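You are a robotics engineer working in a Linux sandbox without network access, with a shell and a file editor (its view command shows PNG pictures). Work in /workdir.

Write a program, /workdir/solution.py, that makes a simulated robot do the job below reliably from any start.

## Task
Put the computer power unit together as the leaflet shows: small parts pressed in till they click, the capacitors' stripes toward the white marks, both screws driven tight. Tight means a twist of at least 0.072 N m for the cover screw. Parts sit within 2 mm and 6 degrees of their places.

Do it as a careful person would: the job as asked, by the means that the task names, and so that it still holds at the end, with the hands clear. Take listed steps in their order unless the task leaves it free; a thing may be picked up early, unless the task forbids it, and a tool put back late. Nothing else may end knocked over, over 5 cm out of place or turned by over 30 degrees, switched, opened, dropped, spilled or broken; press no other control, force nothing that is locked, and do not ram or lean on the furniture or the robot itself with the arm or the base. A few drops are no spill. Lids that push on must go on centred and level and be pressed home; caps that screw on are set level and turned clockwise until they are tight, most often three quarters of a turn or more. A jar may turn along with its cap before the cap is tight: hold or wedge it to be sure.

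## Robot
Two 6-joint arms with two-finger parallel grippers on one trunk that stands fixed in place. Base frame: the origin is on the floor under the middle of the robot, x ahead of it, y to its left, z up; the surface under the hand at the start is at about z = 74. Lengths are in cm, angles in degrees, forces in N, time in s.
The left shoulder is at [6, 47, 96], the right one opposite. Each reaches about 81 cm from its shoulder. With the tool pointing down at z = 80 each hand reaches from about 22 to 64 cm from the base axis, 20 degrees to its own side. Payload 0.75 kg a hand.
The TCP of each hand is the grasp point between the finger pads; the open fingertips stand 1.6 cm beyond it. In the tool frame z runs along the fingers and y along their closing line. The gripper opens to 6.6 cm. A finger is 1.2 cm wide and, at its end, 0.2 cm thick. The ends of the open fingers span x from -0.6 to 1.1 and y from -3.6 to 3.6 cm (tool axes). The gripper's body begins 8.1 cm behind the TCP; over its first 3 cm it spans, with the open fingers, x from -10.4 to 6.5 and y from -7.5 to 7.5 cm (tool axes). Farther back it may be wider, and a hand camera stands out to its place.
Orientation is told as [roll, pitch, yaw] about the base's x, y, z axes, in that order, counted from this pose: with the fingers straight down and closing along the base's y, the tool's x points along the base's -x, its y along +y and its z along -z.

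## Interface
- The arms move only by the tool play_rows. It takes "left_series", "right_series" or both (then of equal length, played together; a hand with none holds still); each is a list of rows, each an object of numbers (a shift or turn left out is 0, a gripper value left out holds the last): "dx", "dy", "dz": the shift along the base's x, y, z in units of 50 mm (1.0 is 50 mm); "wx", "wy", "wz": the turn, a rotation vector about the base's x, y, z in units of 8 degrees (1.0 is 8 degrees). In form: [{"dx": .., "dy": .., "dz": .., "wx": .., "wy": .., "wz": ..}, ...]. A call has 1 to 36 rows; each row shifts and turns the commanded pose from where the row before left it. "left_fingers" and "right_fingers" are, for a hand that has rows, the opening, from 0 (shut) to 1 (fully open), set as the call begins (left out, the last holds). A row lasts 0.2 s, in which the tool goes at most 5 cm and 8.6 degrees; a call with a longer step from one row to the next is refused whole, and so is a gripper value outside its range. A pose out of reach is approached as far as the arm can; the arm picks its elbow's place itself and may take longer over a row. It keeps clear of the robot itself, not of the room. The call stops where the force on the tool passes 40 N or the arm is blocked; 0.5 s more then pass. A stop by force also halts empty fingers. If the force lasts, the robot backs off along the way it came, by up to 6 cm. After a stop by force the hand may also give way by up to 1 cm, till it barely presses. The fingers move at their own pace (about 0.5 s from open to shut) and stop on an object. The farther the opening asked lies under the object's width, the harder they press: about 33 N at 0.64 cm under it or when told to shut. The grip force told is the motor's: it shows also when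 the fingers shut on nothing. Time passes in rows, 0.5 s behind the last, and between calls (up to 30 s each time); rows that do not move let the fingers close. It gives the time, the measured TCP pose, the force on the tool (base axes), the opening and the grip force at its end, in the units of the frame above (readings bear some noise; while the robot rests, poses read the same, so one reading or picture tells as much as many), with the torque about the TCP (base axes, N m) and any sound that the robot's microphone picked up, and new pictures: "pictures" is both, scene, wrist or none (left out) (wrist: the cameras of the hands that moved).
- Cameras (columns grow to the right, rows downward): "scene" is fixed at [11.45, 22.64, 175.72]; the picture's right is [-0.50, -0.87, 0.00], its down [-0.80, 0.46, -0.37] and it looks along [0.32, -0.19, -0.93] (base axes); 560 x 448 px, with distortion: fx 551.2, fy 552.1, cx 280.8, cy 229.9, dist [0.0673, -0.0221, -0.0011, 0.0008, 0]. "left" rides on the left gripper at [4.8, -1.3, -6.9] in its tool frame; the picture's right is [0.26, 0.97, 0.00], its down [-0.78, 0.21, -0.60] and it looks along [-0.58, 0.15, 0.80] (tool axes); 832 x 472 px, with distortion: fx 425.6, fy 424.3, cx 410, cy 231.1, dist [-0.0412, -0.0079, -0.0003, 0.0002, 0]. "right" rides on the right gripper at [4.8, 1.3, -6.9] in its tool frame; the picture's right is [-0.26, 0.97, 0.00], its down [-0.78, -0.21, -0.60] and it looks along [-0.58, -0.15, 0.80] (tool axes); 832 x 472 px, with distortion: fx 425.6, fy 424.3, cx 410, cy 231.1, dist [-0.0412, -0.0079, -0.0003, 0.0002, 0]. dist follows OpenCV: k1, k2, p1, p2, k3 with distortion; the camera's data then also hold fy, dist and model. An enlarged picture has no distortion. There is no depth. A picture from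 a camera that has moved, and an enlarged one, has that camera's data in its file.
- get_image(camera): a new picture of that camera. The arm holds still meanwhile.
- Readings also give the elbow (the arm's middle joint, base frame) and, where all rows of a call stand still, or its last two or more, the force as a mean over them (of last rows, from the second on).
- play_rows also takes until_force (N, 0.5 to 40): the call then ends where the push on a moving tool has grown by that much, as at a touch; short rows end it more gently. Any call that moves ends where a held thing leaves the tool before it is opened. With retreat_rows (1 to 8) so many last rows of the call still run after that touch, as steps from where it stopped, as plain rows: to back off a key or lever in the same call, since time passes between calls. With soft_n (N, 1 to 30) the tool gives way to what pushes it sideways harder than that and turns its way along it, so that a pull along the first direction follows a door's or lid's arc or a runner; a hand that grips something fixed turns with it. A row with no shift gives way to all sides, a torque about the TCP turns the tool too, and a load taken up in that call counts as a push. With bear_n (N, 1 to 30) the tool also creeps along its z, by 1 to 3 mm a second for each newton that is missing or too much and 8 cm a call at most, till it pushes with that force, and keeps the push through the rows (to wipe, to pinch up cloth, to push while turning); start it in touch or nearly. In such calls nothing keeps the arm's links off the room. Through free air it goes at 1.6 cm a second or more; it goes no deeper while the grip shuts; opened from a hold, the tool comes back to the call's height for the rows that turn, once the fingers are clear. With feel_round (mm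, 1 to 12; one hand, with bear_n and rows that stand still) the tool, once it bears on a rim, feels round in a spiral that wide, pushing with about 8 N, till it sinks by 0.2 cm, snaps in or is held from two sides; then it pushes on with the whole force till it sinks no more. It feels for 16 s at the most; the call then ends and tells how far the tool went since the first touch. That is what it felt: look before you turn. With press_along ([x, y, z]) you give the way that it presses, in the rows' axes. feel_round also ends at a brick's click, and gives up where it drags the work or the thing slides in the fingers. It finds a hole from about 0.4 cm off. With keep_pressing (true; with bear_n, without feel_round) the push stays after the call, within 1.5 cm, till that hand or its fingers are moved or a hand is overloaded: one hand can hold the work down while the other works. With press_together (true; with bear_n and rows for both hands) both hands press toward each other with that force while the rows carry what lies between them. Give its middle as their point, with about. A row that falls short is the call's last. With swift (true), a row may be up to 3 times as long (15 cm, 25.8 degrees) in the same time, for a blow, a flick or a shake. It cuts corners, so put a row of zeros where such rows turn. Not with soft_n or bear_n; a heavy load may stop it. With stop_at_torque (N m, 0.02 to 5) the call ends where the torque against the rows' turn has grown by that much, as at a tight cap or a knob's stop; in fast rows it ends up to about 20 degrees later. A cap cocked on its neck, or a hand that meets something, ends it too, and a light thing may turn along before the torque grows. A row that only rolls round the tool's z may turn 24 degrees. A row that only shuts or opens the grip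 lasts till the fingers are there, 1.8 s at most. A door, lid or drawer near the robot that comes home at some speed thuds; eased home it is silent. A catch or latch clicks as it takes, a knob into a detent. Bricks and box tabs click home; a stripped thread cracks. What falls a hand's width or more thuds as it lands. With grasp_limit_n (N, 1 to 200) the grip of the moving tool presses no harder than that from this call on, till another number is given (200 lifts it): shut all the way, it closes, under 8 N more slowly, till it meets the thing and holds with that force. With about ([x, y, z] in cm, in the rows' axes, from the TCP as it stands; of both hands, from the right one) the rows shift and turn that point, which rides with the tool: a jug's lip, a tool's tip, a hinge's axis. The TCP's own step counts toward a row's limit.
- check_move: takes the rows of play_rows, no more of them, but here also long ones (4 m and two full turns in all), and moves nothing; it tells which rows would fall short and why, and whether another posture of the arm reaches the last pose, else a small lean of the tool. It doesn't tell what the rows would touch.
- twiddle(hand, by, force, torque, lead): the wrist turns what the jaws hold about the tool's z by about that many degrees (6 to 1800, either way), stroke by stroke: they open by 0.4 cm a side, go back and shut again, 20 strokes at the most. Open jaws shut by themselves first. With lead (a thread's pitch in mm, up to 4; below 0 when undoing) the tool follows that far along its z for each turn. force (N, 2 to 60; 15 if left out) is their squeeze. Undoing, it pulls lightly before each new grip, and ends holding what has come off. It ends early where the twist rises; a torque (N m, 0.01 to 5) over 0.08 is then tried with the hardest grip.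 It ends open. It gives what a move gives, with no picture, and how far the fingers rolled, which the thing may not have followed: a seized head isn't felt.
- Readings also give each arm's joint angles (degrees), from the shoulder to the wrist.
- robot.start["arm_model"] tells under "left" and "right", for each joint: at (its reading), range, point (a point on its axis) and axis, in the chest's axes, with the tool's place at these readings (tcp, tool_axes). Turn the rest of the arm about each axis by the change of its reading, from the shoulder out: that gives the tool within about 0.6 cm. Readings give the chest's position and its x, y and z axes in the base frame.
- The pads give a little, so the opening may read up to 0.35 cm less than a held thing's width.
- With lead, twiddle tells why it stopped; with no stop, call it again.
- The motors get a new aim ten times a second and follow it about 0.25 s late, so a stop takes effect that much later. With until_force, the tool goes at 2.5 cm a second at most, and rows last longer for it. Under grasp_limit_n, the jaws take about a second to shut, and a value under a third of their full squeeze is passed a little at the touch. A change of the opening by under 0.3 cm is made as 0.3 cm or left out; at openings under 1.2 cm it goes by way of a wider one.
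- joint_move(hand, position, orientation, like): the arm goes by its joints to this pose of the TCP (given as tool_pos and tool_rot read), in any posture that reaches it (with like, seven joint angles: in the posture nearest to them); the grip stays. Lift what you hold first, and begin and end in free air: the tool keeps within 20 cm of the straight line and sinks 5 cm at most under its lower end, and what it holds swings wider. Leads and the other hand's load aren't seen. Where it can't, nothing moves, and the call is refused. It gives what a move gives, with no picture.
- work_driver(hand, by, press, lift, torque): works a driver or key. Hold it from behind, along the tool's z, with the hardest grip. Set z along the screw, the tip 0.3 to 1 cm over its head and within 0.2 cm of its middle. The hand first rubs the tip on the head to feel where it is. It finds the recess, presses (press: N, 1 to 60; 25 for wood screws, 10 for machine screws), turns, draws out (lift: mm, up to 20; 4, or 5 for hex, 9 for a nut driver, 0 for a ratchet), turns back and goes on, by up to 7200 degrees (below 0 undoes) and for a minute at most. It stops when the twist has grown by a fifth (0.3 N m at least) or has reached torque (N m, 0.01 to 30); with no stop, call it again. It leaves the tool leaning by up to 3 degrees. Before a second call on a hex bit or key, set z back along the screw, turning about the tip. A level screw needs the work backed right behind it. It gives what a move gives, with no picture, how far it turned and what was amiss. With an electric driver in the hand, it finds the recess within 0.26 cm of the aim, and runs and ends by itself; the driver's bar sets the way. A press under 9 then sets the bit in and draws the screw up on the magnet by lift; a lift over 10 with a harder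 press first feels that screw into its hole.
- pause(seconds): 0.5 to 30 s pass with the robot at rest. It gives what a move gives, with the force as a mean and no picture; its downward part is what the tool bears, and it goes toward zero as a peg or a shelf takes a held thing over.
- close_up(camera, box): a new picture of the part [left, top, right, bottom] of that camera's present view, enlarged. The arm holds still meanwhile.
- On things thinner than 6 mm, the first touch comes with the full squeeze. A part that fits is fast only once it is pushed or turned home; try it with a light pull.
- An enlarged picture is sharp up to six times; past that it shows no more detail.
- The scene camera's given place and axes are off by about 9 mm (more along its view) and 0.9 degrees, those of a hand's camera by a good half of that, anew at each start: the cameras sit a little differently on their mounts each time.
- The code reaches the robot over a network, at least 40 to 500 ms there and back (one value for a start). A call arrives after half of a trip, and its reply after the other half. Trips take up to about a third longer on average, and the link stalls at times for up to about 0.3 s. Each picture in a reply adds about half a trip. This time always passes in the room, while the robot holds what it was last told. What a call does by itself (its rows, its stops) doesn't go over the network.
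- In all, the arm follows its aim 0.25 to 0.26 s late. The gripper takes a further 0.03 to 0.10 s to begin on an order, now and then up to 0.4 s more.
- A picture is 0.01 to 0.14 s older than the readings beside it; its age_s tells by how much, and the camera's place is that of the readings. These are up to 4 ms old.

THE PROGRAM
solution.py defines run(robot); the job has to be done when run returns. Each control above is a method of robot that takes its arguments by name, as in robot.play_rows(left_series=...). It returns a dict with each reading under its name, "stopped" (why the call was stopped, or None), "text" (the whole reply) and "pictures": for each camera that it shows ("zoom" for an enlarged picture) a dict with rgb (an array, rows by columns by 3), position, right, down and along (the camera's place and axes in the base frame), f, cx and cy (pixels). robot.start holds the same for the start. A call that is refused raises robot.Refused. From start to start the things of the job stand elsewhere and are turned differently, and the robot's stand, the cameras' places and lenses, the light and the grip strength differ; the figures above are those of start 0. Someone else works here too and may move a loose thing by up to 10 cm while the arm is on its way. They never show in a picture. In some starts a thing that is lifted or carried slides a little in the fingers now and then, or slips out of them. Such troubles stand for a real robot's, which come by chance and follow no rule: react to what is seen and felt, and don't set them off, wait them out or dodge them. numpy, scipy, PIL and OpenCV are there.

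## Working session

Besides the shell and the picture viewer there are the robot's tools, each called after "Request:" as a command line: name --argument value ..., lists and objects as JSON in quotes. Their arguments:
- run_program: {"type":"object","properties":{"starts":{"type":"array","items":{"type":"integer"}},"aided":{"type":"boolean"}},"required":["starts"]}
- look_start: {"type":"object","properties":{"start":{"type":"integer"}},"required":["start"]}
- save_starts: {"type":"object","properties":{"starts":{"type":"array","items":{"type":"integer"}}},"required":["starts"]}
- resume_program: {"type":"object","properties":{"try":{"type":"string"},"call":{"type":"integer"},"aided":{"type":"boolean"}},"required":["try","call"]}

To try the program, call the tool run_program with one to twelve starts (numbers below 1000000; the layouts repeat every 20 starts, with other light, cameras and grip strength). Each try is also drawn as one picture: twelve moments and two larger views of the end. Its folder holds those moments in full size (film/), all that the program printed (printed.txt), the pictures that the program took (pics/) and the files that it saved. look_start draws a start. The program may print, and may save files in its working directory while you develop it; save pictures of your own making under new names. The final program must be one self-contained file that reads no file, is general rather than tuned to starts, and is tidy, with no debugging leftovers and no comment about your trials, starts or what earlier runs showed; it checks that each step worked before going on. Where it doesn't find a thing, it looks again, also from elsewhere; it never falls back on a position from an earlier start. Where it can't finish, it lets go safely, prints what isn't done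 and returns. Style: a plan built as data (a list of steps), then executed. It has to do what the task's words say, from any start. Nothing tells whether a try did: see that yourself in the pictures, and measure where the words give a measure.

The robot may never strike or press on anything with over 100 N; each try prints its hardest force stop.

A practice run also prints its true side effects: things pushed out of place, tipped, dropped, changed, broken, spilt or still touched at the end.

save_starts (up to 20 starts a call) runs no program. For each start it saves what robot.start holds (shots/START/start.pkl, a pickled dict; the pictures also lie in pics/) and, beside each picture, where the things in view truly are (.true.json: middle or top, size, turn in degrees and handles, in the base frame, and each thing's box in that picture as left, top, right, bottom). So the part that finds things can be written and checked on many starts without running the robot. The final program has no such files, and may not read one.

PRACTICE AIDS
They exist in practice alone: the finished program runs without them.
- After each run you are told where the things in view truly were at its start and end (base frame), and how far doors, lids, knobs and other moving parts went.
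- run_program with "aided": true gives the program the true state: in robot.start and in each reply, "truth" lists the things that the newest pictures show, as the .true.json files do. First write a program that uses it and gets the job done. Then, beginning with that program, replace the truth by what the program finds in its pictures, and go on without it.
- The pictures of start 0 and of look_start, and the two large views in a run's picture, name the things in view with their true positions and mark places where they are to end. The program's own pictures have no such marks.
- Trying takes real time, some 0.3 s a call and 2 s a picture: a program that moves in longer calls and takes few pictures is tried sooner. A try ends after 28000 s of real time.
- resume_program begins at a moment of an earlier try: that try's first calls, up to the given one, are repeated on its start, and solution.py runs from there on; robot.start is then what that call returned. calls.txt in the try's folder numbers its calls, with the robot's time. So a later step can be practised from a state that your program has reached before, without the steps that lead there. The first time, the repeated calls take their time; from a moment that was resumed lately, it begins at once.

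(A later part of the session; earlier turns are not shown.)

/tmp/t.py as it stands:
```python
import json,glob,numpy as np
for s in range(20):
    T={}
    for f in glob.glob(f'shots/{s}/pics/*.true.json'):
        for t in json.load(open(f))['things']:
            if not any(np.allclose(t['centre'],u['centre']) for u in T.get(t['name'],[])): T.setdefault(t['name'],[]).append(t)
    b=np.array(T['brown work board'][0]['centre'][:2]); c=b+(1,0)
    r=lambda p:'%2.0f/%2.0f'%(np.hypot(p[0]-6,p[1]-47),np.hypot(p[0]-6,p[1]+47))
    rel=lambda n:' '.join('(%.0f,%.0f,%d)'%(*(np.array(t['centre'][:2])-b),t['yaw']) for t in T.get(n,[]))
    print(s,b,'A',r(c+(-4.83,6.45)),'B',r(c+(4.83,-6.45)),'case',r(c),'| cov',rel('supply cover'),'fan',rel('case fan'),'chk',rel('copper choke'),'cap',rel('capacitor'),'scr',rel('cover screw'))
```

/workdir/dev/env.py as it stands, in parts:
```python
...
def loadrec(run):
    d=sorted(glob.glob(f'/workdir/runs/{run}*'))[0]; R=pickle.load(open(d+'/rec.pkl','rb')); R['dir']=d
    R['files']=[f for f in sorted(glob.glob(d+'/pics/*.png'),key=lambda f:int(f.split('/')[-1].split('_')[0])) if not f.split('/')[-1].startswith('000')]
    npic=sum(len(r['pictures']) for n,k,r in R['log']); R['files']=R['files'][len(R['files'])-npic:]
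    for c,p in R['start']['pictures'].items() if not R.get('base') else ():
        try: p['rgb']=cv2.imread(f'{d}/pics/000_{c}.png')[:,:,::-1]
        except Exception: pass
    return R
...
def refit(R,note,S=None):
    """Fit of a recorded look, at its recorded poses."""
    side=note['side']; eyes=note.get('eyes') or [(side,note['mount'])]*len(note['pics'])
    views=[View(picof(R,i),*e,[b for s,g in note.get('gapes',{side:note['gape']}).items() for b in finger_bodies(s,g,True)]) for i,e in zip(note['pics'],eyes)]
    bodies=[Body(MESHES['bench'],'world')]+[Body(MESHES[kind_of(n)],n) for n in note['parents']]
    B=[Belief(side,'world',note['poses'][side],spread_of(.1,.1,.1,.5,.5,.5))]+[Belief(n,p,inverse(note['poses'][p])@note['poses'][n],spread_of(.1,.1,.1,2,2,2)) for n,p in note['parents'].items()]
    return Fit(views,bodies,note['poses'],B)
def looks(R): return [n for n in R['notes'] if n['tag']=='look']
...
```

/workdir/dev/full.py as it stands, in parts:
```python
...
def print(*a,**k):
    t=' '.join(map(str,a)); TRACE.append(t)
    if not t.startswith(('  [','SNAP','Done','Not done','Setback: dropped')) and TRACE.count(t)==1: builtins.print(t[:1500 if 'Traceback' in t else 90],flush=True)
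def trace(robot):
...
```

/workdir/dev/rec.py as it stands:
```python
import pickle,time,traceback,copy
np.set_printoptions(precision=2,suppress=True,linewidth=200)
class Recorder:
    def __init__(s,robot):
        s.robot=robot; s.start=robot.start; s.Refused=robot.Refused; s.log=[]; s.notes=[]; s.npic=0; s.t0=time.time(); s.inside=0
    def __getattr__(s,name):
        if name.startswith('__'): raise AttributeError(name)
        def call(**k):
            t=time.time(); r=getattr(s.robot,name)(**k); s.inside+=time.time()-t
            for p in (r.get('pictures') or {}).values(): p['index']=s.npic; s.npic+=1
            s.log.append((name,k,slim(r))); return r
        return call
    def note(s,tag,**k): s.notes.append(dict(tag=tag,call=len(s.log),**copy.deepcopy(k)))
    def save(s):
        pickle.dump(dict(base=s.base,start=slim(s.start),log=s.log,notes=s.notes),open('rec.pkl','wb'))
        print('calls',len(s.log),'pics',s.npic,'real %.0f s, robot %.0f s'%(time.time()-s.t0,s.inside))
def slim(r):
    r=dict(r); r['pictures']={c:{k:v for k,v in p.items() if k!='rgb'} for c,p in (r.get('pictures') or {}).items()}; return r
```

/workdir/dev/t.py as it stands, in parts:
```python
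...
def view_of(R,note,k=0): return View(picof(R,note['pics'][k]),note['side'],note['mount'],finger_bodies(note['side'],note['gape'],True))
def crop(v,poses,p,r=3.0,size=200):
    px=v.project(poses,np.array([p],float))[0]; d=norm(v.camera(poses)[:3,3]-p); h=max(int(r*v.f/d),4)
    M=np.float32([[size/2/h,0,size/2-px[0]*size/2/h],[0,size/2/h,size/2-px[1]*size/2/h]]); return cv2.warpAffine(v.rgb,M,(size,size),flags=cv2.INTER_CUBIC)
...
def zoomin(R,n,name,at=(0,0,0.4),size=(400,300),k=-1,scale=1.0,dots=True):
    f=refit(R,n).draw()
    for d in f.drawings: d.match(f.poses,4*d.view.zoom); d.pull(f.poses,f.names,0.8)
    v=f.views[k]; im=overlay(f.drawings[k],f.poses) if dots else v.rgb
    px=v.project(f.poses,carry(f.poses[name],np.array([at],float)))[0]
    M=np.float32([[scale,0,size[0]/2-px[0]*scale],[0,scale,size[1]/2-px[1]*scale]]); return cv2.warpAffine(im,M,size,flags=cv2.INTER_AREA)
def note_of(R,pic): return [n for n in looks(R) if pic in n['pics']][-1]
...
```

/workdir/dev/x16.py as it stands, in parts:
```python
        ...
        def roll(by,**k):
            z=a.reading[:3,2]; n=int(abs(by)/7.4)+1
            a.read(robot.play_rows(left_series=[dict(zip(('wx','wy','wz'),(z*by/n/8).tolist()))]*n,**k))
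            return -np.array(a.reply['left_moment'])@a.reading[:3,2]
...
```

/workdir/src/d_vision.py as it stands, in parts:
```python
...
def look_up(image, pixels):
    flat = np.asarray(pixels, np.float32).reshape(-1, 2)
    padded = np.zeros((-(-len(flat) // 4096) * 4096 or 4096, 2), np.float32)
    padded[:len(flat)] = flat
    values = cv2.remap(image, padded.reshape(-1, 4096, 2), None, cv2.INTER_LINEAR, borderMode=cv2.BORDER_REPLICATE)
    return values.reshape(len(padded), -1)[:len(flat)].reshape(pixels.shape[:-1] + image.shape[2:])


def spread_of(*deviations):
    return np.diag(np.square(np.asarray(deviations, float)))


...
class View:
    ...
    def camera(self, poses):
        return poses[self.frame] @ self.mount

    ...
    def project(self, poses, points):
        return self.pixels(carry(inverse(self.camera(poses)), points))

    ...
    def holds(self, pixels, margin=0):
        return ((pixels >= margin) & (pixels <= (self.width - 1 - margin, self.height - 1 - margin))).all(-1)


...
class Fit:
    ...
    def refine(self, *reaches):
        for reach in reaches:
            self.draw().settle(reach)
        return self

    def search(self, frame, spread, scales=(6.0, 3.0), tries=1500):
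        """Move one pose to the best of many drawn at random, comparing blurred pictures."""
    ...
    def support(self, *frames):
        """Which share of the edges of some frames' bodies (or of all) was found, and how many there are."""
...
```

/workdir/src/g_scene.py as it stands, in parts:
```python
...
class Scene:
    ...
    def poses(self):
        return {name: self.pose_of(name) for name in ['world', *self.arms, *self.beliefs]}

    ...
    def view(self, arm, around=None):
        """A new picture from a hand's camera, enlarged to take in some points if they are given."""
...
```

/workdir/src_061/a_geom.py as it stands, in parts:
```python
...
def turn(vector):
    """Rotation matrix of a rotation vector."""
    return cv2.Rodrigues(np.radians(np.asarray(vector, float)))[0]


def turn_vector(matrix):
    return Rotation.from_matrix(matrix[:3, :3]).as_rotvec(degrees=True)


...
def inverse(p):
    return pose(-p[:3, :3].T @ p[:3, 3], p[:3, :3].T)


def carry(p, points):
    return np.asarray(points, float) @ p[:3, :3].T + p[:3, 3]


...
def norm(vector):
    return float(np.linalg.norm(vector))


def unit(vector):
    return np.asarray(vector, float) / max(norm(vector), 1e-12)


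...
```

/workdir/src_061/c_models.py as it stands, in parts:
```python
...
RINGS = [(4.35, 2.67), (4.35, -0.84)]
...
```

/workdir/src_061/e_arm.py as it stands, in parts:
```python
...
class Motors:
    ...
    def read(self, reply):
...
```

```bash
cd /workdir && cat dev/t.py; grep -n "def overlay" -A12 dev/*.py | head -40; sed -n 1,110p src/h_search.py
```

```text
exec(open('/workdir/dev/off.py').read())
exec(open('/workdir/dev/rec.py').read()); exec(open('/workdir/dev/hooks.py').read())
def scene_at(run,name):
    R=loadrec(run); n=[n for n in R['notes'] if n['tag']=='snap' and n['name']==name][-1]
    rep=[r for c,k,r in R['log'][:n['call']] if 'left_tool_pos' in r][-1]
    return restore(Fake({'start':rep}),n['state'])
class Frozen(Scene):
    def __init__(s,note):
        s.P=note['poses']; s.arms={k:None for k in SIDES}; s.hold=None
        s.beliefs={n:Belief(n,p,inverse(s.P[p])@s.P[n],spread_of(.1,.1,.1,2,2,2)) for n,p in note['parents'].items()}
    def pose_of(s,n): return s.P[n] if n in SIDES else Scene.pose_of(s,n)
def view_of(R,note,k=0): return View(picof(R,note['pics'][k]),note['side'],note['mount'],finger_bodies(note['side'],note['gape'],True))
def crop(v,poses,p,r=3.0,size=200):
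    px=v.project(poses,np.array([p],float))[0]; d=norm(v.camera(poses)[:3,3]-p); h=max(int(r*v.f/d),4)
    M=np.float32([[size/2/h,0,size/2-px[0]*size/2/h],[0,size/2/h,size/2-px[1]*size/2/h]]); return cv2.warpAffine(v.rgb,M,(size,size),flags=cv2.INTER_CUBIC)
def all_pics(R): return [q for n,k,r in R['log'] for q in r['pictures'].values()]
def zooms_after(R,note):
    """enlarged pictures taken right after a look, from the same place"""
    out=[]; 
    for n,k,r in R['log'][note['call']:]:
        if n!='close_up': break
        out.append(View(picof(R,r['pictures']['zoom']),note['side'],note['mount'],finger_bodies(note['side'],note['gape'],True)))
    return out
def short(T): return '(%.2f %.2f %.2f|%.0f %.0f %.0f)'%(*T[:3,3],*turn_vector(T))
def zoomin(R,n,name,at=(0,0,0.4),size=(400,300),k=-1,scale=1.0,dots=True):
    f=refit(R,n).draw()
    for d in f.drawings: d.match(f.poses,4*d.view.zoom); d.pull(f.poses,f.names,0.8)
    v=f.views[k]; im=overlay(f.drawings[k],f.poses) if dots else v.rgb
    px=v.project(f.poses,carry(f.poses[name],np.array([at],float)))[0]
    M=np.float32([[scale,0,size[0]/2-px[0]*scale],[0,scale,size[1]/2-px[1]*scale]]); return cv2.warpAffine(im,M,size,flags=cv2.INTER_AREA)
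def note_of(R,pic): return [n for n in looks(R) if pic in n['pics']][-1]
def scene_after(run,snap,pic):
    """the scene of a snapshot, with poses and readings as of a later look"""
    R=loadrec(run); S=scene_at(run,snap); n=note_of(R,pic); P=n['poses']
    rep=[r for c,k,r in R['log'][:n['call']] if 'left_tool_pos' in r][-1]
    for a in S.arms.values():
        a.read(rep); a.stand=P[a.side]@inverse(a.tool())@a.ends()[0]; a.errors[:6]=0
    S.beliefs={k:Belief(k,p,inverse(P[p])@P[k],spread_of(.1,.1,.1,2,2,2)) for k,p in n['parents'].items()}
    return R,S
def scene_mid(run,call):
    R=loadrec(run); st=pickle.load(open(R['dir']+'/mid%d.pkl'%call,'rb'))
    rep=[r for c,k,r in R['log'][:call-R.get('base',0)] if 'left_tool_pos' in r][-1]
    return R,restore(Fake({'start':rep}),st)
dev/ortho.py:14:def overlay(dr,poses,up=1,wire=False):
dev/ortho.py-15-    im=(255*(dr.view.rgb/255.)**0.8).astype(np.uint8)
dev/ortho.py-16-    if up!=1: im=cv2.resize(im,None,fx=up,fy=up,interpolation=cv2.INTER_CUBIC)
dev/ortho.py-17-    at=dr.locate(poses)[2]
dev/ortho.py-18-    for k,p in enumerate(at):
dev/ortho.py-19-        good=dr.fit is not None and dr.fit[k]>0.5
dev/ortho.py-20-        cv2.circle(im,tuple(int(round(v*16)) for v in ((p+0.5)*up-0.5)),14,(0,255,0) if good else (255,0,255),-1,cv2.LINE_AA,4)
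dev/ortho.py-21-    return im
# ---------------------------------------------------------------- finding loose parts


def lying(kind, rotation):
    """The pose in which a part rests on the bench, turned like this, with its middle over the origin."""
    points, middle = MESHES[kind].points @ rotation.T, rotation @ MESHES[kind].middle
    return pose((-middle[0], -middle[1], -points[:, 2].min()), rotation)


UPRIGHT = np.eye(3)
END_FOR_END = pose((0, 0, 4.0), turn(180 * X))
LETTERING = (-13.0, 0.8, 8.5)
# The paint that gives each loose part away, and the ways in which it can rest.
LOOSE = {
    'cover': ('slate', [lying('cover', UPRIGHT)]),
    'fan': ('black', [lying('fan', UPRIGHT)]),
    'capacitor': ('blue', [lying('capacitor', turn(-90 * Y)), lying('capacitor', UPRIGHT)]),
    'choke': ('copper', [lying('choke', turn(94 * X)), lying('choke', UPRIGHT)]),
    'screw': ('zinc', [lying('screw', turn(80 * X))]),
    'board': ('ochre', [lying('board', UPRIGHT)]),
    'fuse': ('ivory', [lying('fuse', UPRIGHT)]),
    'card': ('green', [lying('card', turn(-90 * Y))]),
}
TONE_WIDTHS = {'brown': (0.4, 0.1, 0.04), 'copper': (0.45, 0.35, 0.16), 'blue': (0.45, 0.25, 0.09),
               'orange': (0.6, 0.3, 0.12), 'ochre': (0.6, 0.35, 0.15), 'black': (0.5, 0.11, 0.04), 'slate': (0.55, 0.11, 0.04)}
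Sighting = namedtuple('Sighting', 'match area support edges belief')


def is_big(kind):
    return MESHES[kind].radius > 4


def past_edge(points):
    """How far outside the work board some points lie."""
    return (np.abs(points[..., :2]) - (15, 38)).max(-1)


def on_floor(points):
    """The spots under some points, on the work board or on the table beside it."""
    return points * (1, 1, 0) + np.multiply.outer(past_edge(points) > 0.3, TABLE_LEVEL * Z)


def has_paint(indices, *paints):
    return np.isin(indices, [list(PAINTS).index(paint) for paint in paints])


def widened(mask, size):
    return cv2.dilate(mask.astype(np.uint8), np.ones((size, size), np.uint8)) > 0


def morphed(image, *steps):
    """An image after some morphological operations, each with a disc of its own size."""
    for operation, size in steps:
        image = cv2.morphologyEx(image, operation, cv2.getStructuringElement(cv2.MORPH_ELLIPSE, (1 + 2 * int(size / 2),) * 2))
    return image


class Evidence:
    """How much better than the bare bench or table each paint explains the pixels of a view."""

    def __init__(self, drawing, poses):
        self.drawing, self.view, self.poses, self.maps = drawing, drawing.view, poses, {}
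        ground = self.view.on_level(poses, np.indices(drawing.paint.shape)[::-1].transpose(1, 2, 0), 0.0)
        beyond = past_edge(ground)
        bench, brown = has_paint(drawing.paint, 'brown', 'line'), tones(PAINTS['brown'][:3])
        table = has_paint(drawing.paint, 'table') & (beyond < 18) & (ground[..., 0] > -15)
        self.bare = ~widened(~(bench | table), 5) & ~widened(drawing.hidden, 15)
        reddish = np.abs(self.view.tones[..., 1] - 0.43) < 0.24
        self.tones = self.view.tones + brown - self.usual(self.view.tones, bench & reddish, brown + 0.2 * X)
        grey = self.usual(self.tones, table & (beyond < 5) & (self.tones[..., 0] > brown[0]), tones((175, 175, 170)))
        self.ground = np.where(bench, self.likelihood('brown'), self.likeness(grey, (0.25, 0.1, 0.04)))
        printed = (np.abs(ground[..., 0] - LETTERING[0]) < LETTERING[1]) & (np.abs(ground[..., 1]) < LETTERING[2])
        self.weights = np.float32(self.bare * np.where(printed, 0.4, 1.0))

    def among_things(self):
        """Let the things that are known count as ground too, where they look as drawn but for shading and shadows.

        Zinc has much the tone of the unit's sheet metal, so there it is told by being rough where the drawing is smooth.
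        """
        drawing, free = self.drawing, self.bare
        self.bare, drawn = ~widened(drawing.hidden, 15), tones(drawing.image())
        for paint in np.unique(drawing.paint):
            drawn[drawing.paint == paint] += self.usual(self.tones - drawn, drawing.paint == paint, 0.0)
        per_cm = self.view.f / np.percentile(drawing.depth[self.bare], 20)
        smooth = morphed(tones(drawing.image())[..., 0], (cv2.MORPH_GRADIENT, 0.3 * per_cm)) < 0.05
        rough = morphed(cv2.GaussianBlur(self.tones[..., 0], (0, 0), 0.02 * per_cm), (cv2.MORPH_GRADIENT, 0.12 * per_cm))
        rough = morphed(rough * smooth, (cv2.MORPH_CLOSE, 0.4 * per_cm), (cv2.MORPH_OPEN, 0.3 * per_cm))
        shading = np.uint8(np.clip(128 + 100 * (self.tones - drawn), 0, 255))
        drawn += (cv2.medianBlur(shading, 1 + 2 * min(int(1.2 * per_cm), 100)) - np.float32(128)) / 100
        drawn[..., 0] = np.clip(self.tones[..., 0], drawn[..., 0] - 0.25, drawn[..., 0])
        plain = morphed(self.likeness(drawn, (0.1, 0.06, 0.04)), (cv2.MORPH_OPEN, 0.12 * per_cm), (cv2.MORPH_CLOSE, 0.25 * per_cm))
        self.ground = np.where(free, self.ground, plain + 1.5 * (plain > -1))
        self.weights, self.maps = np.where(free, self.weights, np.float32(0.8 * self.bare)), {}
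        self.maps['zinc'] = np.where(free, self.of('zinc'), np.clip(rough / 0.12 - 1, -0.3 - 0.7 * smooth, 1) * self.weights).astype(np.float32)
        return self

    def usual(self, image, region, default):
        values = image[region & self.bare][::7]
        return np.median(values, 0) if len(values) > 70 else default

    def likeness(self, tone, widths):
        misses = (self.tones - tone) / np.float32(widths)
        return np.log(np.exp(-0.5 * np.einsum('ijk,ijk->ij', misses, misses)) + 0.03)

    def likelihood(self, paint):
        return self.likeness(tones(PAINTS[paint][:3]), TONE_WIDTHS.get(paint, (0.7, 0.13, 0.05)))

    def of(self, paint):
        """From -1, where a pixel is surely bare, to 1, where it surely has this paint."""
        if paint not in self.maps:
```

```bash
cd /workdir && grep -n "def facing_shown" -A32 src/h_search.py; cat > /tmp/a.py <<'EOF'
exec(open('/workdir/dev/t.py').read())
R=loadrec('061_start115')
ims=[]
for k,name in ((110,'capacitor 1'),(113,'capacitor 1'),(117,'capacitor 1'),(121,'capacitor 1'),(149,'capacitor 2'),(152,'capacitor 2'),(153,'capacitor 2'),(156,'capacitor 2')):
    ims.append(zoomin(R,note_of(R,k),name,at=(0,0,3.5),size=(320,320),scale=1.4))
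cv2.imwrite('/workdir/v/a.png',np.vstack([np.hstack(ims[i:i+4]) for i in (0,4)])[...,::-1])
EOF
rm -f v/a.png; python3 /tmp/a.py
```

```text
284:def facing_shown(scene, view, name):
285-    """The pose of a fan or capacitor, turned round where its marks say so; None if no marked face is in sight."""
286-    place = scene.pose_of(name)
287-    eye = carry(inverse(place), view.camera(scene.poses())[:3, 3]) - MESHES[kind_of(name)].middle
288-    circle = np.array([turn(angle * Z) @ -X for angle in range(0, 360, 4)])
289-
290-    def shades(points):
291-        pixels = view.project(scene.poses(), carry(place, points))
292-        return look_up(view.tones, pixels) if view.holds(pixels, 3).all() else None
293-
294-    if kind_of(name) == 'fan':
295-        hub = shades(0.8 * circle @ turn(90 * X) + (0, math.copysign(1.3, eye[1]), 4.05))
296-        if hub is None or abs(unit(eye)[1]) < 0.35:
297-            return None
298-        return place if (np.median(hub[:, 1]) > 0.6) == (eye[1] > 0) else place @ pose(rotation=turn(180 * Z))
299-    if eye[2] < 0:
300-        place, eye = place @ END_FOR_END, eye * (1, -1, -1)
301-    rim, disc = shades(0.92 * circle + 4 * Z), shades(0.45 * circle + 4 * Z)
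302-    if rim is None or unit(eye - 2 * Z)[2] < 0.35:
303-        return None
304-    pale = sum(np.roll(rim[:, 0] + 0.5 * rim[:, 1], k) for k in range(-5, 6)) / 11
305-    if pale.max() - np.median(pale) + np.median(disc[:, 1]) - np.median(rim[:, 1]) < 0.65:
306-        return place @ END_FOR_END
307-    return place @ pose(rotation=turn(4 * np.argmax(pale) * Z))
```

View /workdir/v/a.png

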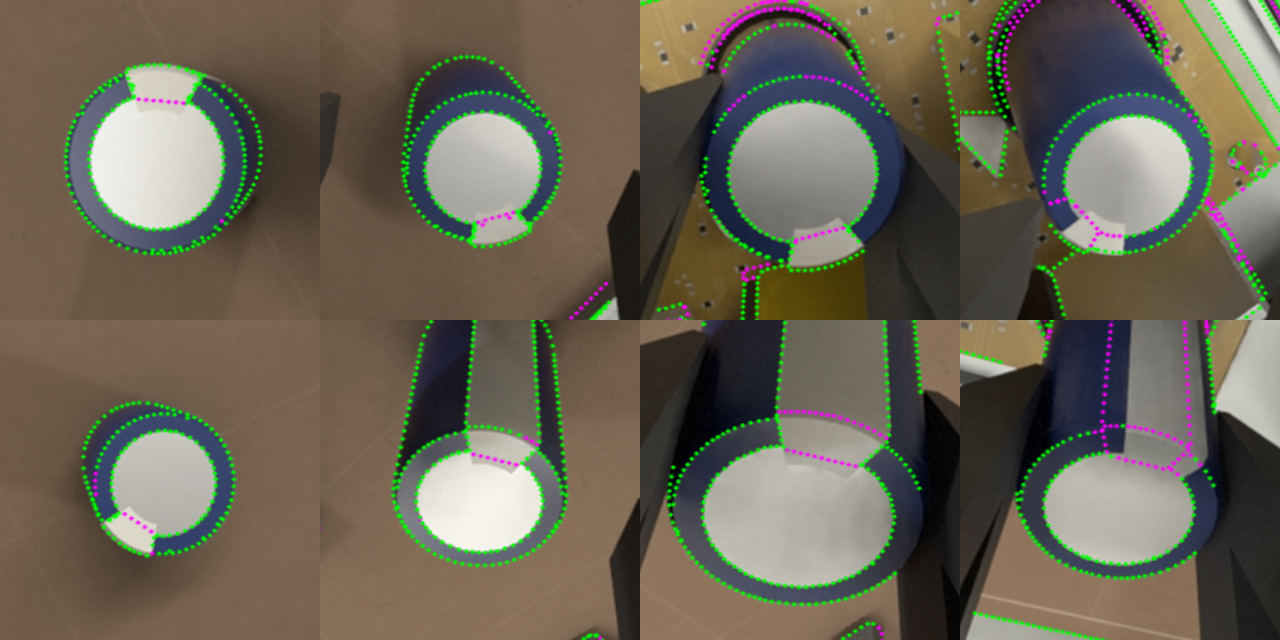

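```bash
cd /workdir && grep -n "def refit" -A12 dev/*.py | head -30; grep -n "def looks" -A3 dev/*.py; cat dev/hooks.py | head -60; cat > dev/spin.py <<'EOF'
"""spin.py RUNGLOB... : the capacitors' spin in their rings, from the pictures taken after both are in."""
exec(open('/workdir/dev/t.py').read())
circle=np.array([turn(a*Z)@-X for a in range(0,360,2)])
def ring(view,poses,place):
    px=view.project(poses,carry(place,0.93*circle+4*Z))
    if not view.holds(px,3).all(): return None
    t=look_up(view.tones,px); p=t[:,0]+0.5*t[:,1]; p=np.clip((p-np.median(p))/max(np.sort(p)[-12]-np.median(p),0.2),0,1)
    s=sum(np.roll(p,k) for k in range(-11,12))/23; k=np.argmax(s); near=(np.arange(-18,19)+k)
    return (2*(p[near%180]@near)/p[near%180].sum()+180)%360-180,s.max()
for g in sys.argv[1:]:
  for d in sorted(glob.glob('/workdir/runs/'+g)):
    R=loadrec(d.split('/')[-1]); snaps={n['name']:n['call'] for n in R['notes'] if n['tag']=='snap'}
    if 's7' not in snaps: continue
    out={}
    for n in looks(R):
        if n['call']<snaps['s7'] or n['parents'].get('cover')!='world': continue
        f=None
        for name in ('capacitor 1','capacitor 2'):
            if len(out.get(name,[]))>=3 or n['parents'].get(name)!='board': continue
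            v=view_of(R,n,-1); P=n['poses']; top=carry(P[name],4*Z); eye=v.camera(P)[:3,3]-top
            if v.f/norm(eye)<17 or unit(eye)[2]<0.7 or not v.holds(v.project(P,top[None]),30).all(): continue
            f=refit(R,n); f.beliefs=[b._replace(spread=spread_of(.03,.03,.03,1,1,.01)) if b.frame==name else b for b in f.beliefs]; f.refine(4)
            if f.support(name)[1]<15 or f.support(name)[0]<0.5: continue
            r=ring(v,f.poses,f.poses[name])
            if r and r[1]>0.7: out.setdefault(name,[]).append(int(round(r[0]+turn_vector(inverse(f.poses['board'])@f.poses[name])[2])))
    print(d.split('/')[-1],out.get('capacitor 1'),out.get('capacitor 2'),flush=True)
EOF
export OMP_NUM_THREADS=1 OPENBLAS_NUM_THREADS=1; (timeout 500 python3 dev/spin.py '061*' '054*' > /tmp/sp1.txt 2>&1 &) ; timeout 500 python3 dev/spin.py '056*' '053*' > /tmp/sp2.txt 2>&1; sleep 20; cat /tmp/sp1.txt /tmp/sp2.txt
```

```text
dev/env.py:20:def refit(R,note,S=None):
dev/env.py-21-    """Fit of a recorded look, at its recorded poses."""
dev/env.py-22-    side=note['side']; eyes=note.get('eyes') or [(side,note['mount'])]*len(note['pics'])
dev/env.py-23-    views=[View(picof(R,i),*e,[b for s,g in note.get('gapes',{side:note['gape']}).items() for b in finger_bodies(s,g,True)]) for i,e in zip(note['pics'],eyes)]
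dev/env.py-24-    bodies=[Body(MESHES['bench'],'world')]+[Body(MESHES[kind_of(n)],n) for n in note['parents']]
dev/env.py-25-    B=[Belief(side,'world',note['poses'][side],spread_of(.1,.1,.1,.5,.5,.5))]+[Belief(n,p,inverse(note['poses'][p])@note['poses'][n],spread_of(.1,.1,.1,2,2,2)) for n,p in note['parents'].items()]
dev/env.py-26-    return Fit(views,bodies,note['poses'],B)
dev/env.py-27-def looks(R): return [n for n in R['notes'] if n['tag']=='look']
dev/env.py-28-def mont(ims,cols,out='/workdir/v/a.png',w=None):
dev/env.py-29-    w=w or 1200//cols; ims=[cv2.resize(i,(w,w*i.shape[0]//i.shape[1]),interpolation=cv2.INTER_AREA) for i in ims]; h=max(i.shape[0] for i in ims)
dev/env.py-30-    ims=[np.pad(i,((0,h-i.shape[0]),(0,0),(0,0))) for i in ims]; ims+=[ims[0]*0]*(-len(ims)%cols)
dev/env.py-31-    cv2.imwrite(out,np.vstack([np.hstack(ims[i:i+cols]) for i in range(0,len(ims),cols)])[:,:,::-1])
dev/env.py-32-def shown(R,note,k=-1,dots=True):
dev/env.py:27:def looks(R): return [n for n in R['notes'] if n['tag']=='look']
dev/env.py-28-def mont(ims,cols,out='/workdir/v/a.png',w=None):
dev/env.py-29-    w=w or 1200//cols; ims=[cv2.resize(i,(w,w*i.shape[0]//i.shape[1]),interpolation=cv2.INTER_AREA) for i in ims]; h=max(i.shape[0] for i in ims)
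dev/env.py-30-    ims=[np.pad(i,((0,h-i.shape[0]),(0,0),(0,0))) for i in ims]; ims+=[ims[0]*0]*(-len(ims)%cols)
def instrument(robot):
    old=Scene.adopt
    def adopt(S,arm,fit):
        robot.note('look',side=arm.side,poses=fit.poses,before=S.poses(),mount=arm.mount,gape=arm.gape(),pics=[v.index for v in fit.views],eyes=[(v.frame,v.mount) for v in fit.views],gapes={s:a.gape() for s,a in S.arms.items()},support={n:fit.support(n) for n in fit.poses},parents={n:b.parent for n,b in S.beliefs.items()})
        old(S,arm,fit)
    Scene.adopt=adopt
    init=View.__init__
    def vinit(v,picture,*a,**k): init(v,picture,*a,**k); v.index=picture.get('index')
    View.__init__=vinit
def snapshot(S,tag):
    st=dict(beliefs={n:tuple(b) for n,b in S.beliefs.items()},extra={k:v for k,v in vars(S).items() if k not in('robot','arms','beliefs','hold','helpers')},
            hold={k:(tuple(v) if k=='grasp' else v) for k,v in vars(S.hold).items() if k not in ('scene','arm','helper')} if S.hold else None,
            held=(type(S.hold).__name__,S.hold.arm.side) if S.hold else None,
            arms={s:{k:v for k,v in vars(a).items() if k not in('robot','kinematics','reply')} for s,a in S.arms.items()},
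            wide={s:{k:v for k,v in S.robot.start['pictures'][s].items() if k!='rgb'} for s in S.arms})
    S.robot.note('snap',name=tag,state=st); print('SNAP',tag,'call',len(S.robot.log)+S.robot.base)
def restore(robot,st):
    robot.start=dict(robot.start); robot.start['pictures']={s:dict(p,rgb=np.zeros((472,832,3),np.uint8)) for s,p in st['wide'].items()}
    S=Scene(robot); S.beliefs={n:Belief(*b) for n,b in st['beliefs'].items()}; vars(S).update(st['extra'])
    if st.get('hold'):
        cls,side=st.get('held',('Driver','right')); cls=globals()[cls]
        S.hold=cls.__new__(cls); vars(S.hold).update({k:(Grasp(*v) if k=='grasp' else v) for k,v in st['hold'].items()},scene=S,arm=S.arms[side],helper=S.arms['left'])
    for s,a in S.arms.items():
        vars(a).update(st['arms'][s])
        if 'told_mount' not in st['arms'][s]: a.told_mount=TOLD0[s]
        a.crept(a.read,robot.start)
    return S
Recorder.base=0
TOLD0={s:np.array(m) for s,m in {'left': [[0.25665787185464833, -0.7741103248157537, -0.578688121382054, 4.804037574830012], [0.9665022860761922, 0.20572887299101522, 0.1534567099456418, -1.2480795429292542], [0.00026043144404004664, -0.5986892648373568, 0.8009813333305389, -6.905846829617829], [0.0, 0.0, 0.0, 1.0]], 'right': [[-0.25620152866852064, -0.7746355652753939, -0.5781872687273419, 4.755389290191996], [0.9666227621871533, -0.2059967606978659, -0.1523344025611542, 1.2461388001309643], [-0.0011010583957298762, -0.5979172815636428, 0.801557054786465, -6.911006496128863], [0.0, 0.0, 0.0, 1.0]]}.items()}
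061_start115 [26, 25] [-11]
061_start118 None None
061_start119 None [-2]
061_start120 None None
061_start121 None None
061_start122 [-25] [0, 1]
061_start123 [4, 4, 2] [0, -1, -1]
061_start124 None [4, 4]
061_start125 [1, 1, 1] [-1, -1]
061_start126 None None
061_start127 [-2, -2] None
061_start128 [0, 0, -1] [1, 0]
054_start100 None None
054_start101 None None
054_start102 [-1, -1] [-5, -5]
054_start103 [1, 0, -2] [-1, -1, -2]
054_start104 [-1] None
054_start93 None None
054_start94 None [0]
054_start95 None None
054_start96 [-125, -4, -15] [0, 0]
054_start98 None [-3]
054_start99 [5] [-2]
056_start105 None None
056_start106 [4] None
056_start107 None None
056_start108 [1, 0, 0] [-1, -1, -1]
056_start109 None None
056_start110 None None
056_start111 None None
056_start112 None None
056_start113 None None
056_start114 [0, 1] [0, 0]
056_start116 None [-1, 0]
056_start117 None None
053_start80 None None
053_start81 [-2, -2] None
053_start82 None [1, 1]
053_start83 [2, 2, 2] [-3, -3, -3]
053_start85 [4, 5, 5] [10, 10, 11]
053_start87 None None
053_start88 None [-1, -1, -1]
053_start89 None None
053_start91 None None
053_start92 None None
```

```bash
cd /workdir && cat > dev/spin2.py <<'EOF'
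"""spin2.py RUNGLOB... : seen minus believed spin of the capacitor in focus, look by look, from its last pick on."""
exec(open('/workdir/dev/spin.py').read().split('for g in')[0])
import re
for g in sys.argv[1:]:
  for d in sorted(glob.glob('/workdir/runs/'+g)):
    R=loadrec(d.split('/')[-1]); L=open(d+'/trace.txt').read().split('\n'); notes={n['pics'][-1]:n for n in looks(R)}
    for name in ('capacitor 1','capacitor 2'):
        starts=[i for i,l in enumerate(L) if 'PLAN '+name in l and 'final True' in l]
        if not starts: continue
        out=[]
        for l in L[starts[-1]:]:
            if l.startswith(('Done','Could')): break
            if 'picked' in l: out.append('PICK')
            if 'pressed' in l: out.append('PRESS'+l[-1])
            if 'touch' in l: out.append('T')
            if 'travel' in l: out.append('>')
            m=re.search(r'look .* %s (\S+)/.* pic (\d+)'%name,l)
            if m and int(m.group(2)) in notes:
                n=notes[int(m.group(2))]; v=view_of(R,n,-1); r=ring(v,n['poses'],n['poses'][name]); y=turn_vector(inverse(n['poses']['board'])@n['poses'][name])[2]
                out.append('?' if r is None else '%.0f'%r[0]+('' if r[1]>0.75 else '?')+('(%.0f)'%y if 1.5<abs(y)<30 and norm(n['poses'][name][:2,3]-n['poses']['board'][:2,3])<8 else ''))
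        print(d.split('/')[-1][9:],name[-1],' '.join(out),flush=True)
EOF
export OMP_NUM_THREADS=1 OPENBLAS_NUM_THREADS=1; (timeout 500 python3 dev/spin2.py '061*' '054*' > /tmp/sp1.txt 2>&1 &) ; timeout 500 python3 dev/spin2.py '056*' '053*' > /tmp/sp2.txt 2>&1; sleep 8; cat /tmp/sp1.txt /tmp/sp2.txt
```

```text
115 1 > 0 0 -1 PICK > 0 0 T 3 PRESS0 3(2) > 25 T PRESS1
115 2 > -2 -3 -1 PICK > -14 -14 T -14 -4(-7) PRESS1
118 1 > -1 0 -0 PICK > 1 1 T 1 PRESS1
118 2 > -0 1 1 PICK > 0 1 T 1 PRESS1
119 1 > 0 0 1 PICK > 1 1 T 2 PRESS1
119 2 > -0 -0 -0 PICK > 2 2 T 2 PRESS1
120 1 > 2 2 1 PICK > 1 1 T -1 PRESS1
120 2 > 1 1 1 PICK > 3 3 T 3 PRESS1
121 1 > -1 -1 -1 PICK > -1 -1 T -1 PRESS0 -1 > -2 T PRESS1
121 2 > 1 2 3 PICK > 1 0 T 0 PRESS1
122 1 > 2 1 2 PICK > 1 1 T 1 PRESS1
122 2 > 0 1 60 PICK > -2 -2 T -1 PRESS1
123 1 > 1 -0 -1 PICK > 0 0 T 1 PRESS1
123 2 > 0 0 0 PICK > 2 2 T 2 PRESS1
124 1 > 0 1 1 PICK > -0 -1 T -0 PRESS1
124 2 > 0 1 1 PICK > 5 4 T 5 PRESS1
125 1 > 0 0 -0 PICK > 1 1 T 1 PRESS1
125 2 > 0 -0 1 PICK > 0 0 T 0 PRESS1
126 1 > -2 -1 -1 PICK > -1 -1 T -1 PRESS1
126 2 > 1 2 4 PICK > -0 -0 T 1 PRESS1
127 1 > 0 2 1 PICK > 0 -1 T -0 PRESS1
127 2 > -0 -0 69 PICK > -1 -1 T -1 PRESS1
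128 1 > 0 0 -0 PICK > 1 1 T 1(-2) PRESS1
128 2 > 1 0 1 PICK > 1 1 T 0 PRESS1
100 1 > 2 1 1 PICK > 1 0 T -0 PRESS1
100 2 > 2 5 64 PICK > -2 -3 T 1 PRESS1
101 1 > -2 -2 -2 PICK > -3 -3 T -3 PRESS0 -3(2) > -1 T PRESS1
101 2 > 2 5 -4? PICK > 6 5 T 5 PRESS1
102 1 > -1 0 3 PICK > 0 0 T 0 PRESS1
102 2 > -1 -0 0 PICK > -1 -1 T -1 PRESS0 -1 > -2(-2) T PRESS1
103 1 > -0 -0 -0 PICK > 0 0 T 0 PRESS1
103 2 > 0 0 -0 PICK > 1 1 T 1 PRESS1
104 1 > 0 1 0 PICK > 1 1 T -0 PRESS1
104 2 > 4 3 59 PICK > 0 -1 T -1 PRESS1
93 1 > 1 0 0 PICK > 0 0 T 0(2) PRESS1
93 2 > 3 1 -2 PICK > 4 4 T 3 PRESS1
94 1 > -1 -2 -4 PICK > -1 -1 T -1 PRESS1
94 2 > 2 2 -1 PICK > 6 7 T 4 PRESS1
95 1 > -0 0 -2 PICK > 0 0 T 1 0 T 3 PRESS1
95 2 > 0 0 -1 PICK > 1 1 T 0 PRESS1
96 1 > -0 -2 -4 PICK > 2 3 T 3 PRESS1
96 2 > 1 1 4 PICK > 1 -1 T 0 PRESS1
98 1 > -0 -0 120 PICK > 1 1 T 1 PRESS1
98 2 > -1 -1 -0 PICK > -1 -1 T -1 PRESS0 -1 > -1 T PRESS1
99 1 > 0 -0 -0 PICK > 5 4 T 4 PRESS1
99 2 > 1 1 -0 PICK > 1 1 T 1 PRESS1
105 1 > 0 0 1 PICK > 1 1 T 8 PRESS1
105 2 > 0 1 1 PICK > 1 1 T 1 PRESS1
106 1 > 0 0 1 PICK > 3 2 T 3 PRESS1
106 2 > -2 -2 -2 PICK > 6 5 T 5(2) PRESS1
107 1 > 1 2 2 PICK > 1 1 T 1 PRESS0 1(-3) > -8(-3) T PRESS1
107 2 > 2 3 2 PICK > 4 4 T 5 PRESS1
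108 1 > -0 0 -2 PICK > 1 0 T 1 PRESS1
108 2 > 1 1 1 PICK > 0 1 T 1 PRESS1
109 1 > 0 0 0 PICK > 1 1 T 3 PRESS1
109 2 > -0 0 1 PICK > -1 -1 T -1 PRESS1
110 1 > 3 1 1 PICK > 0 0 T -0 PRESS1
110 2 > 1 1 4 PICK > 1 -0 T -1(2) PRESS0 1(4) > 0(-6) T PRESS1
111 1 > -1 -0 -147 PICK > -1 -1 T -1(2) PRESS1
111 2 > 1 -0 -3 PICK > 1 1 T 1(3) PRESS1
112 1 > 2 -0 1 PICK > 1 0 T 2 PRESS1
112 2 > 0 0 1 PICK > 1 1 T 1 PRESS1
113 1 > -0 0 0 PICK > -1 -1 T -1 PRESS1
113 2 > 1 1 1 PICK > -2 -2 T PRESS1
114 1 > -1 -1 -1 PICK > -2 -1 T -1 PRESS1
114 2 > 1 -1 -1 PICK > -1 -1 T -1 PRESS1
116 1 > -0 -1 -4 PICK > 3 3 T 4 PRESS1
116 2 > 2 1 0 PICK > 1 -1 T -1 PRESS1
117 1 > 0 0 -0 PICK > 0 0 T -1 PRESS1
117 2 > 0 1 1 PICK > 1 1 T 1 PRESS1
80 1 > 3 2 1 PICK > 1 1 T -0 PRESS1
80 2 > 0 1 3 PICK > 4 4 T 3 PRESS0 3 > -4 T PRESS1
81 1 > 1 1 1 PICK > 4 3 T 1 PRESS1
81 2 > 1 -2 5 PICK > -1 -1 T -1 PRESS1
82 1 > 0 0 -0 PICK > 0 0 T 0 PRESS1
82 2 > 1(4) 1(4) 4(4) PICK > 1 0 T 1 PRESS0 0(2) > -0(4) T PRESS1
83 1 > 0 0 1 PICK > 2 1 T 2 PRESS1
83 2 > -1 -1 -1 PICK > -1 -1 T -1 PRESS1
85 1 > -0 0 0 PICK > 0 6 T 5 PRESS1
85 2 > 1 -1 0 PICK > 8 8 T 8(2) PRESS1
87 1 > 1 0 -0 PICK > -3 -3 T -3 PRESS1
87 2 > 1 1 2 PICK > -1 -1 T 2 PRESS1
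88 1 > 0 0 -2 PICK > 2 2 T 1 PRESS1
88 2 > 0 1 -0 PICK > 1 0 T 1 PRESS1
89 1 > 0 -0 0 PICK > 1 0 T 2 PRESS1
89 2 > -0 -0 -0 PICK > 0 0 T 0 PRESS1
91 1 > -1 -0 -144 PICK > -1 -1 T -1 PRESS1
91 2 > -2 -2 -1 PICK > -2 -2 T -2 PRESS1
92 1 > 0 1 1 PICK > 1 1 T 1 PRESS1
92 2 > 0 0 1 PICK > 1 1 T 1 PRESS1
```

```bash
cd /workdir && cat > /tmp/a.py <<'EOF'
exec(open('/workdir/dev/t.py').read())
import re
ims=[]
for run in ('061_start122','054_start96','053_start85'):
    R=loadrec(run); snaps={n['name']:n['call'] for n in R['notes'] if n['tag']=='snap'}; got=[]
    for n in looks(R):
        if n['call']<snaps['s6'] or n['parents'].get('cover')!='world': continue
        v=view_of(R,n,-1); P=n['poses']; top=carry(P['capacitor 1'],4*Z); eye=v.camera(P)[:3,3]-top
        if v.f/norm(eye)<12 or not v.holds(v.project(P,top[None]),20).all(): continue
        im=crop(v,P,carry(P['board'],np.array([RINGS[0][0],(RINGS[0][1]+RINGS[1][1])/2,3.0])),4.5,250).copy(); cv2.putText(im,str(n['pics'][-1]),(3,15),0,0.5,(255,0,0)); got.append(im)
    got=[got[int(k)] for k in np.linspace(0,len(got)-1,5)]; ims+=got
cv2.imwrite('/workdir/v/a.png',np.vstack([np.hstack(ims[i:i+5]) for i in (0,5,10)])[...,::-1])
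EOF
rm -f v/a.png; python3 /tmp/a.py
```

```text
(no output)
```

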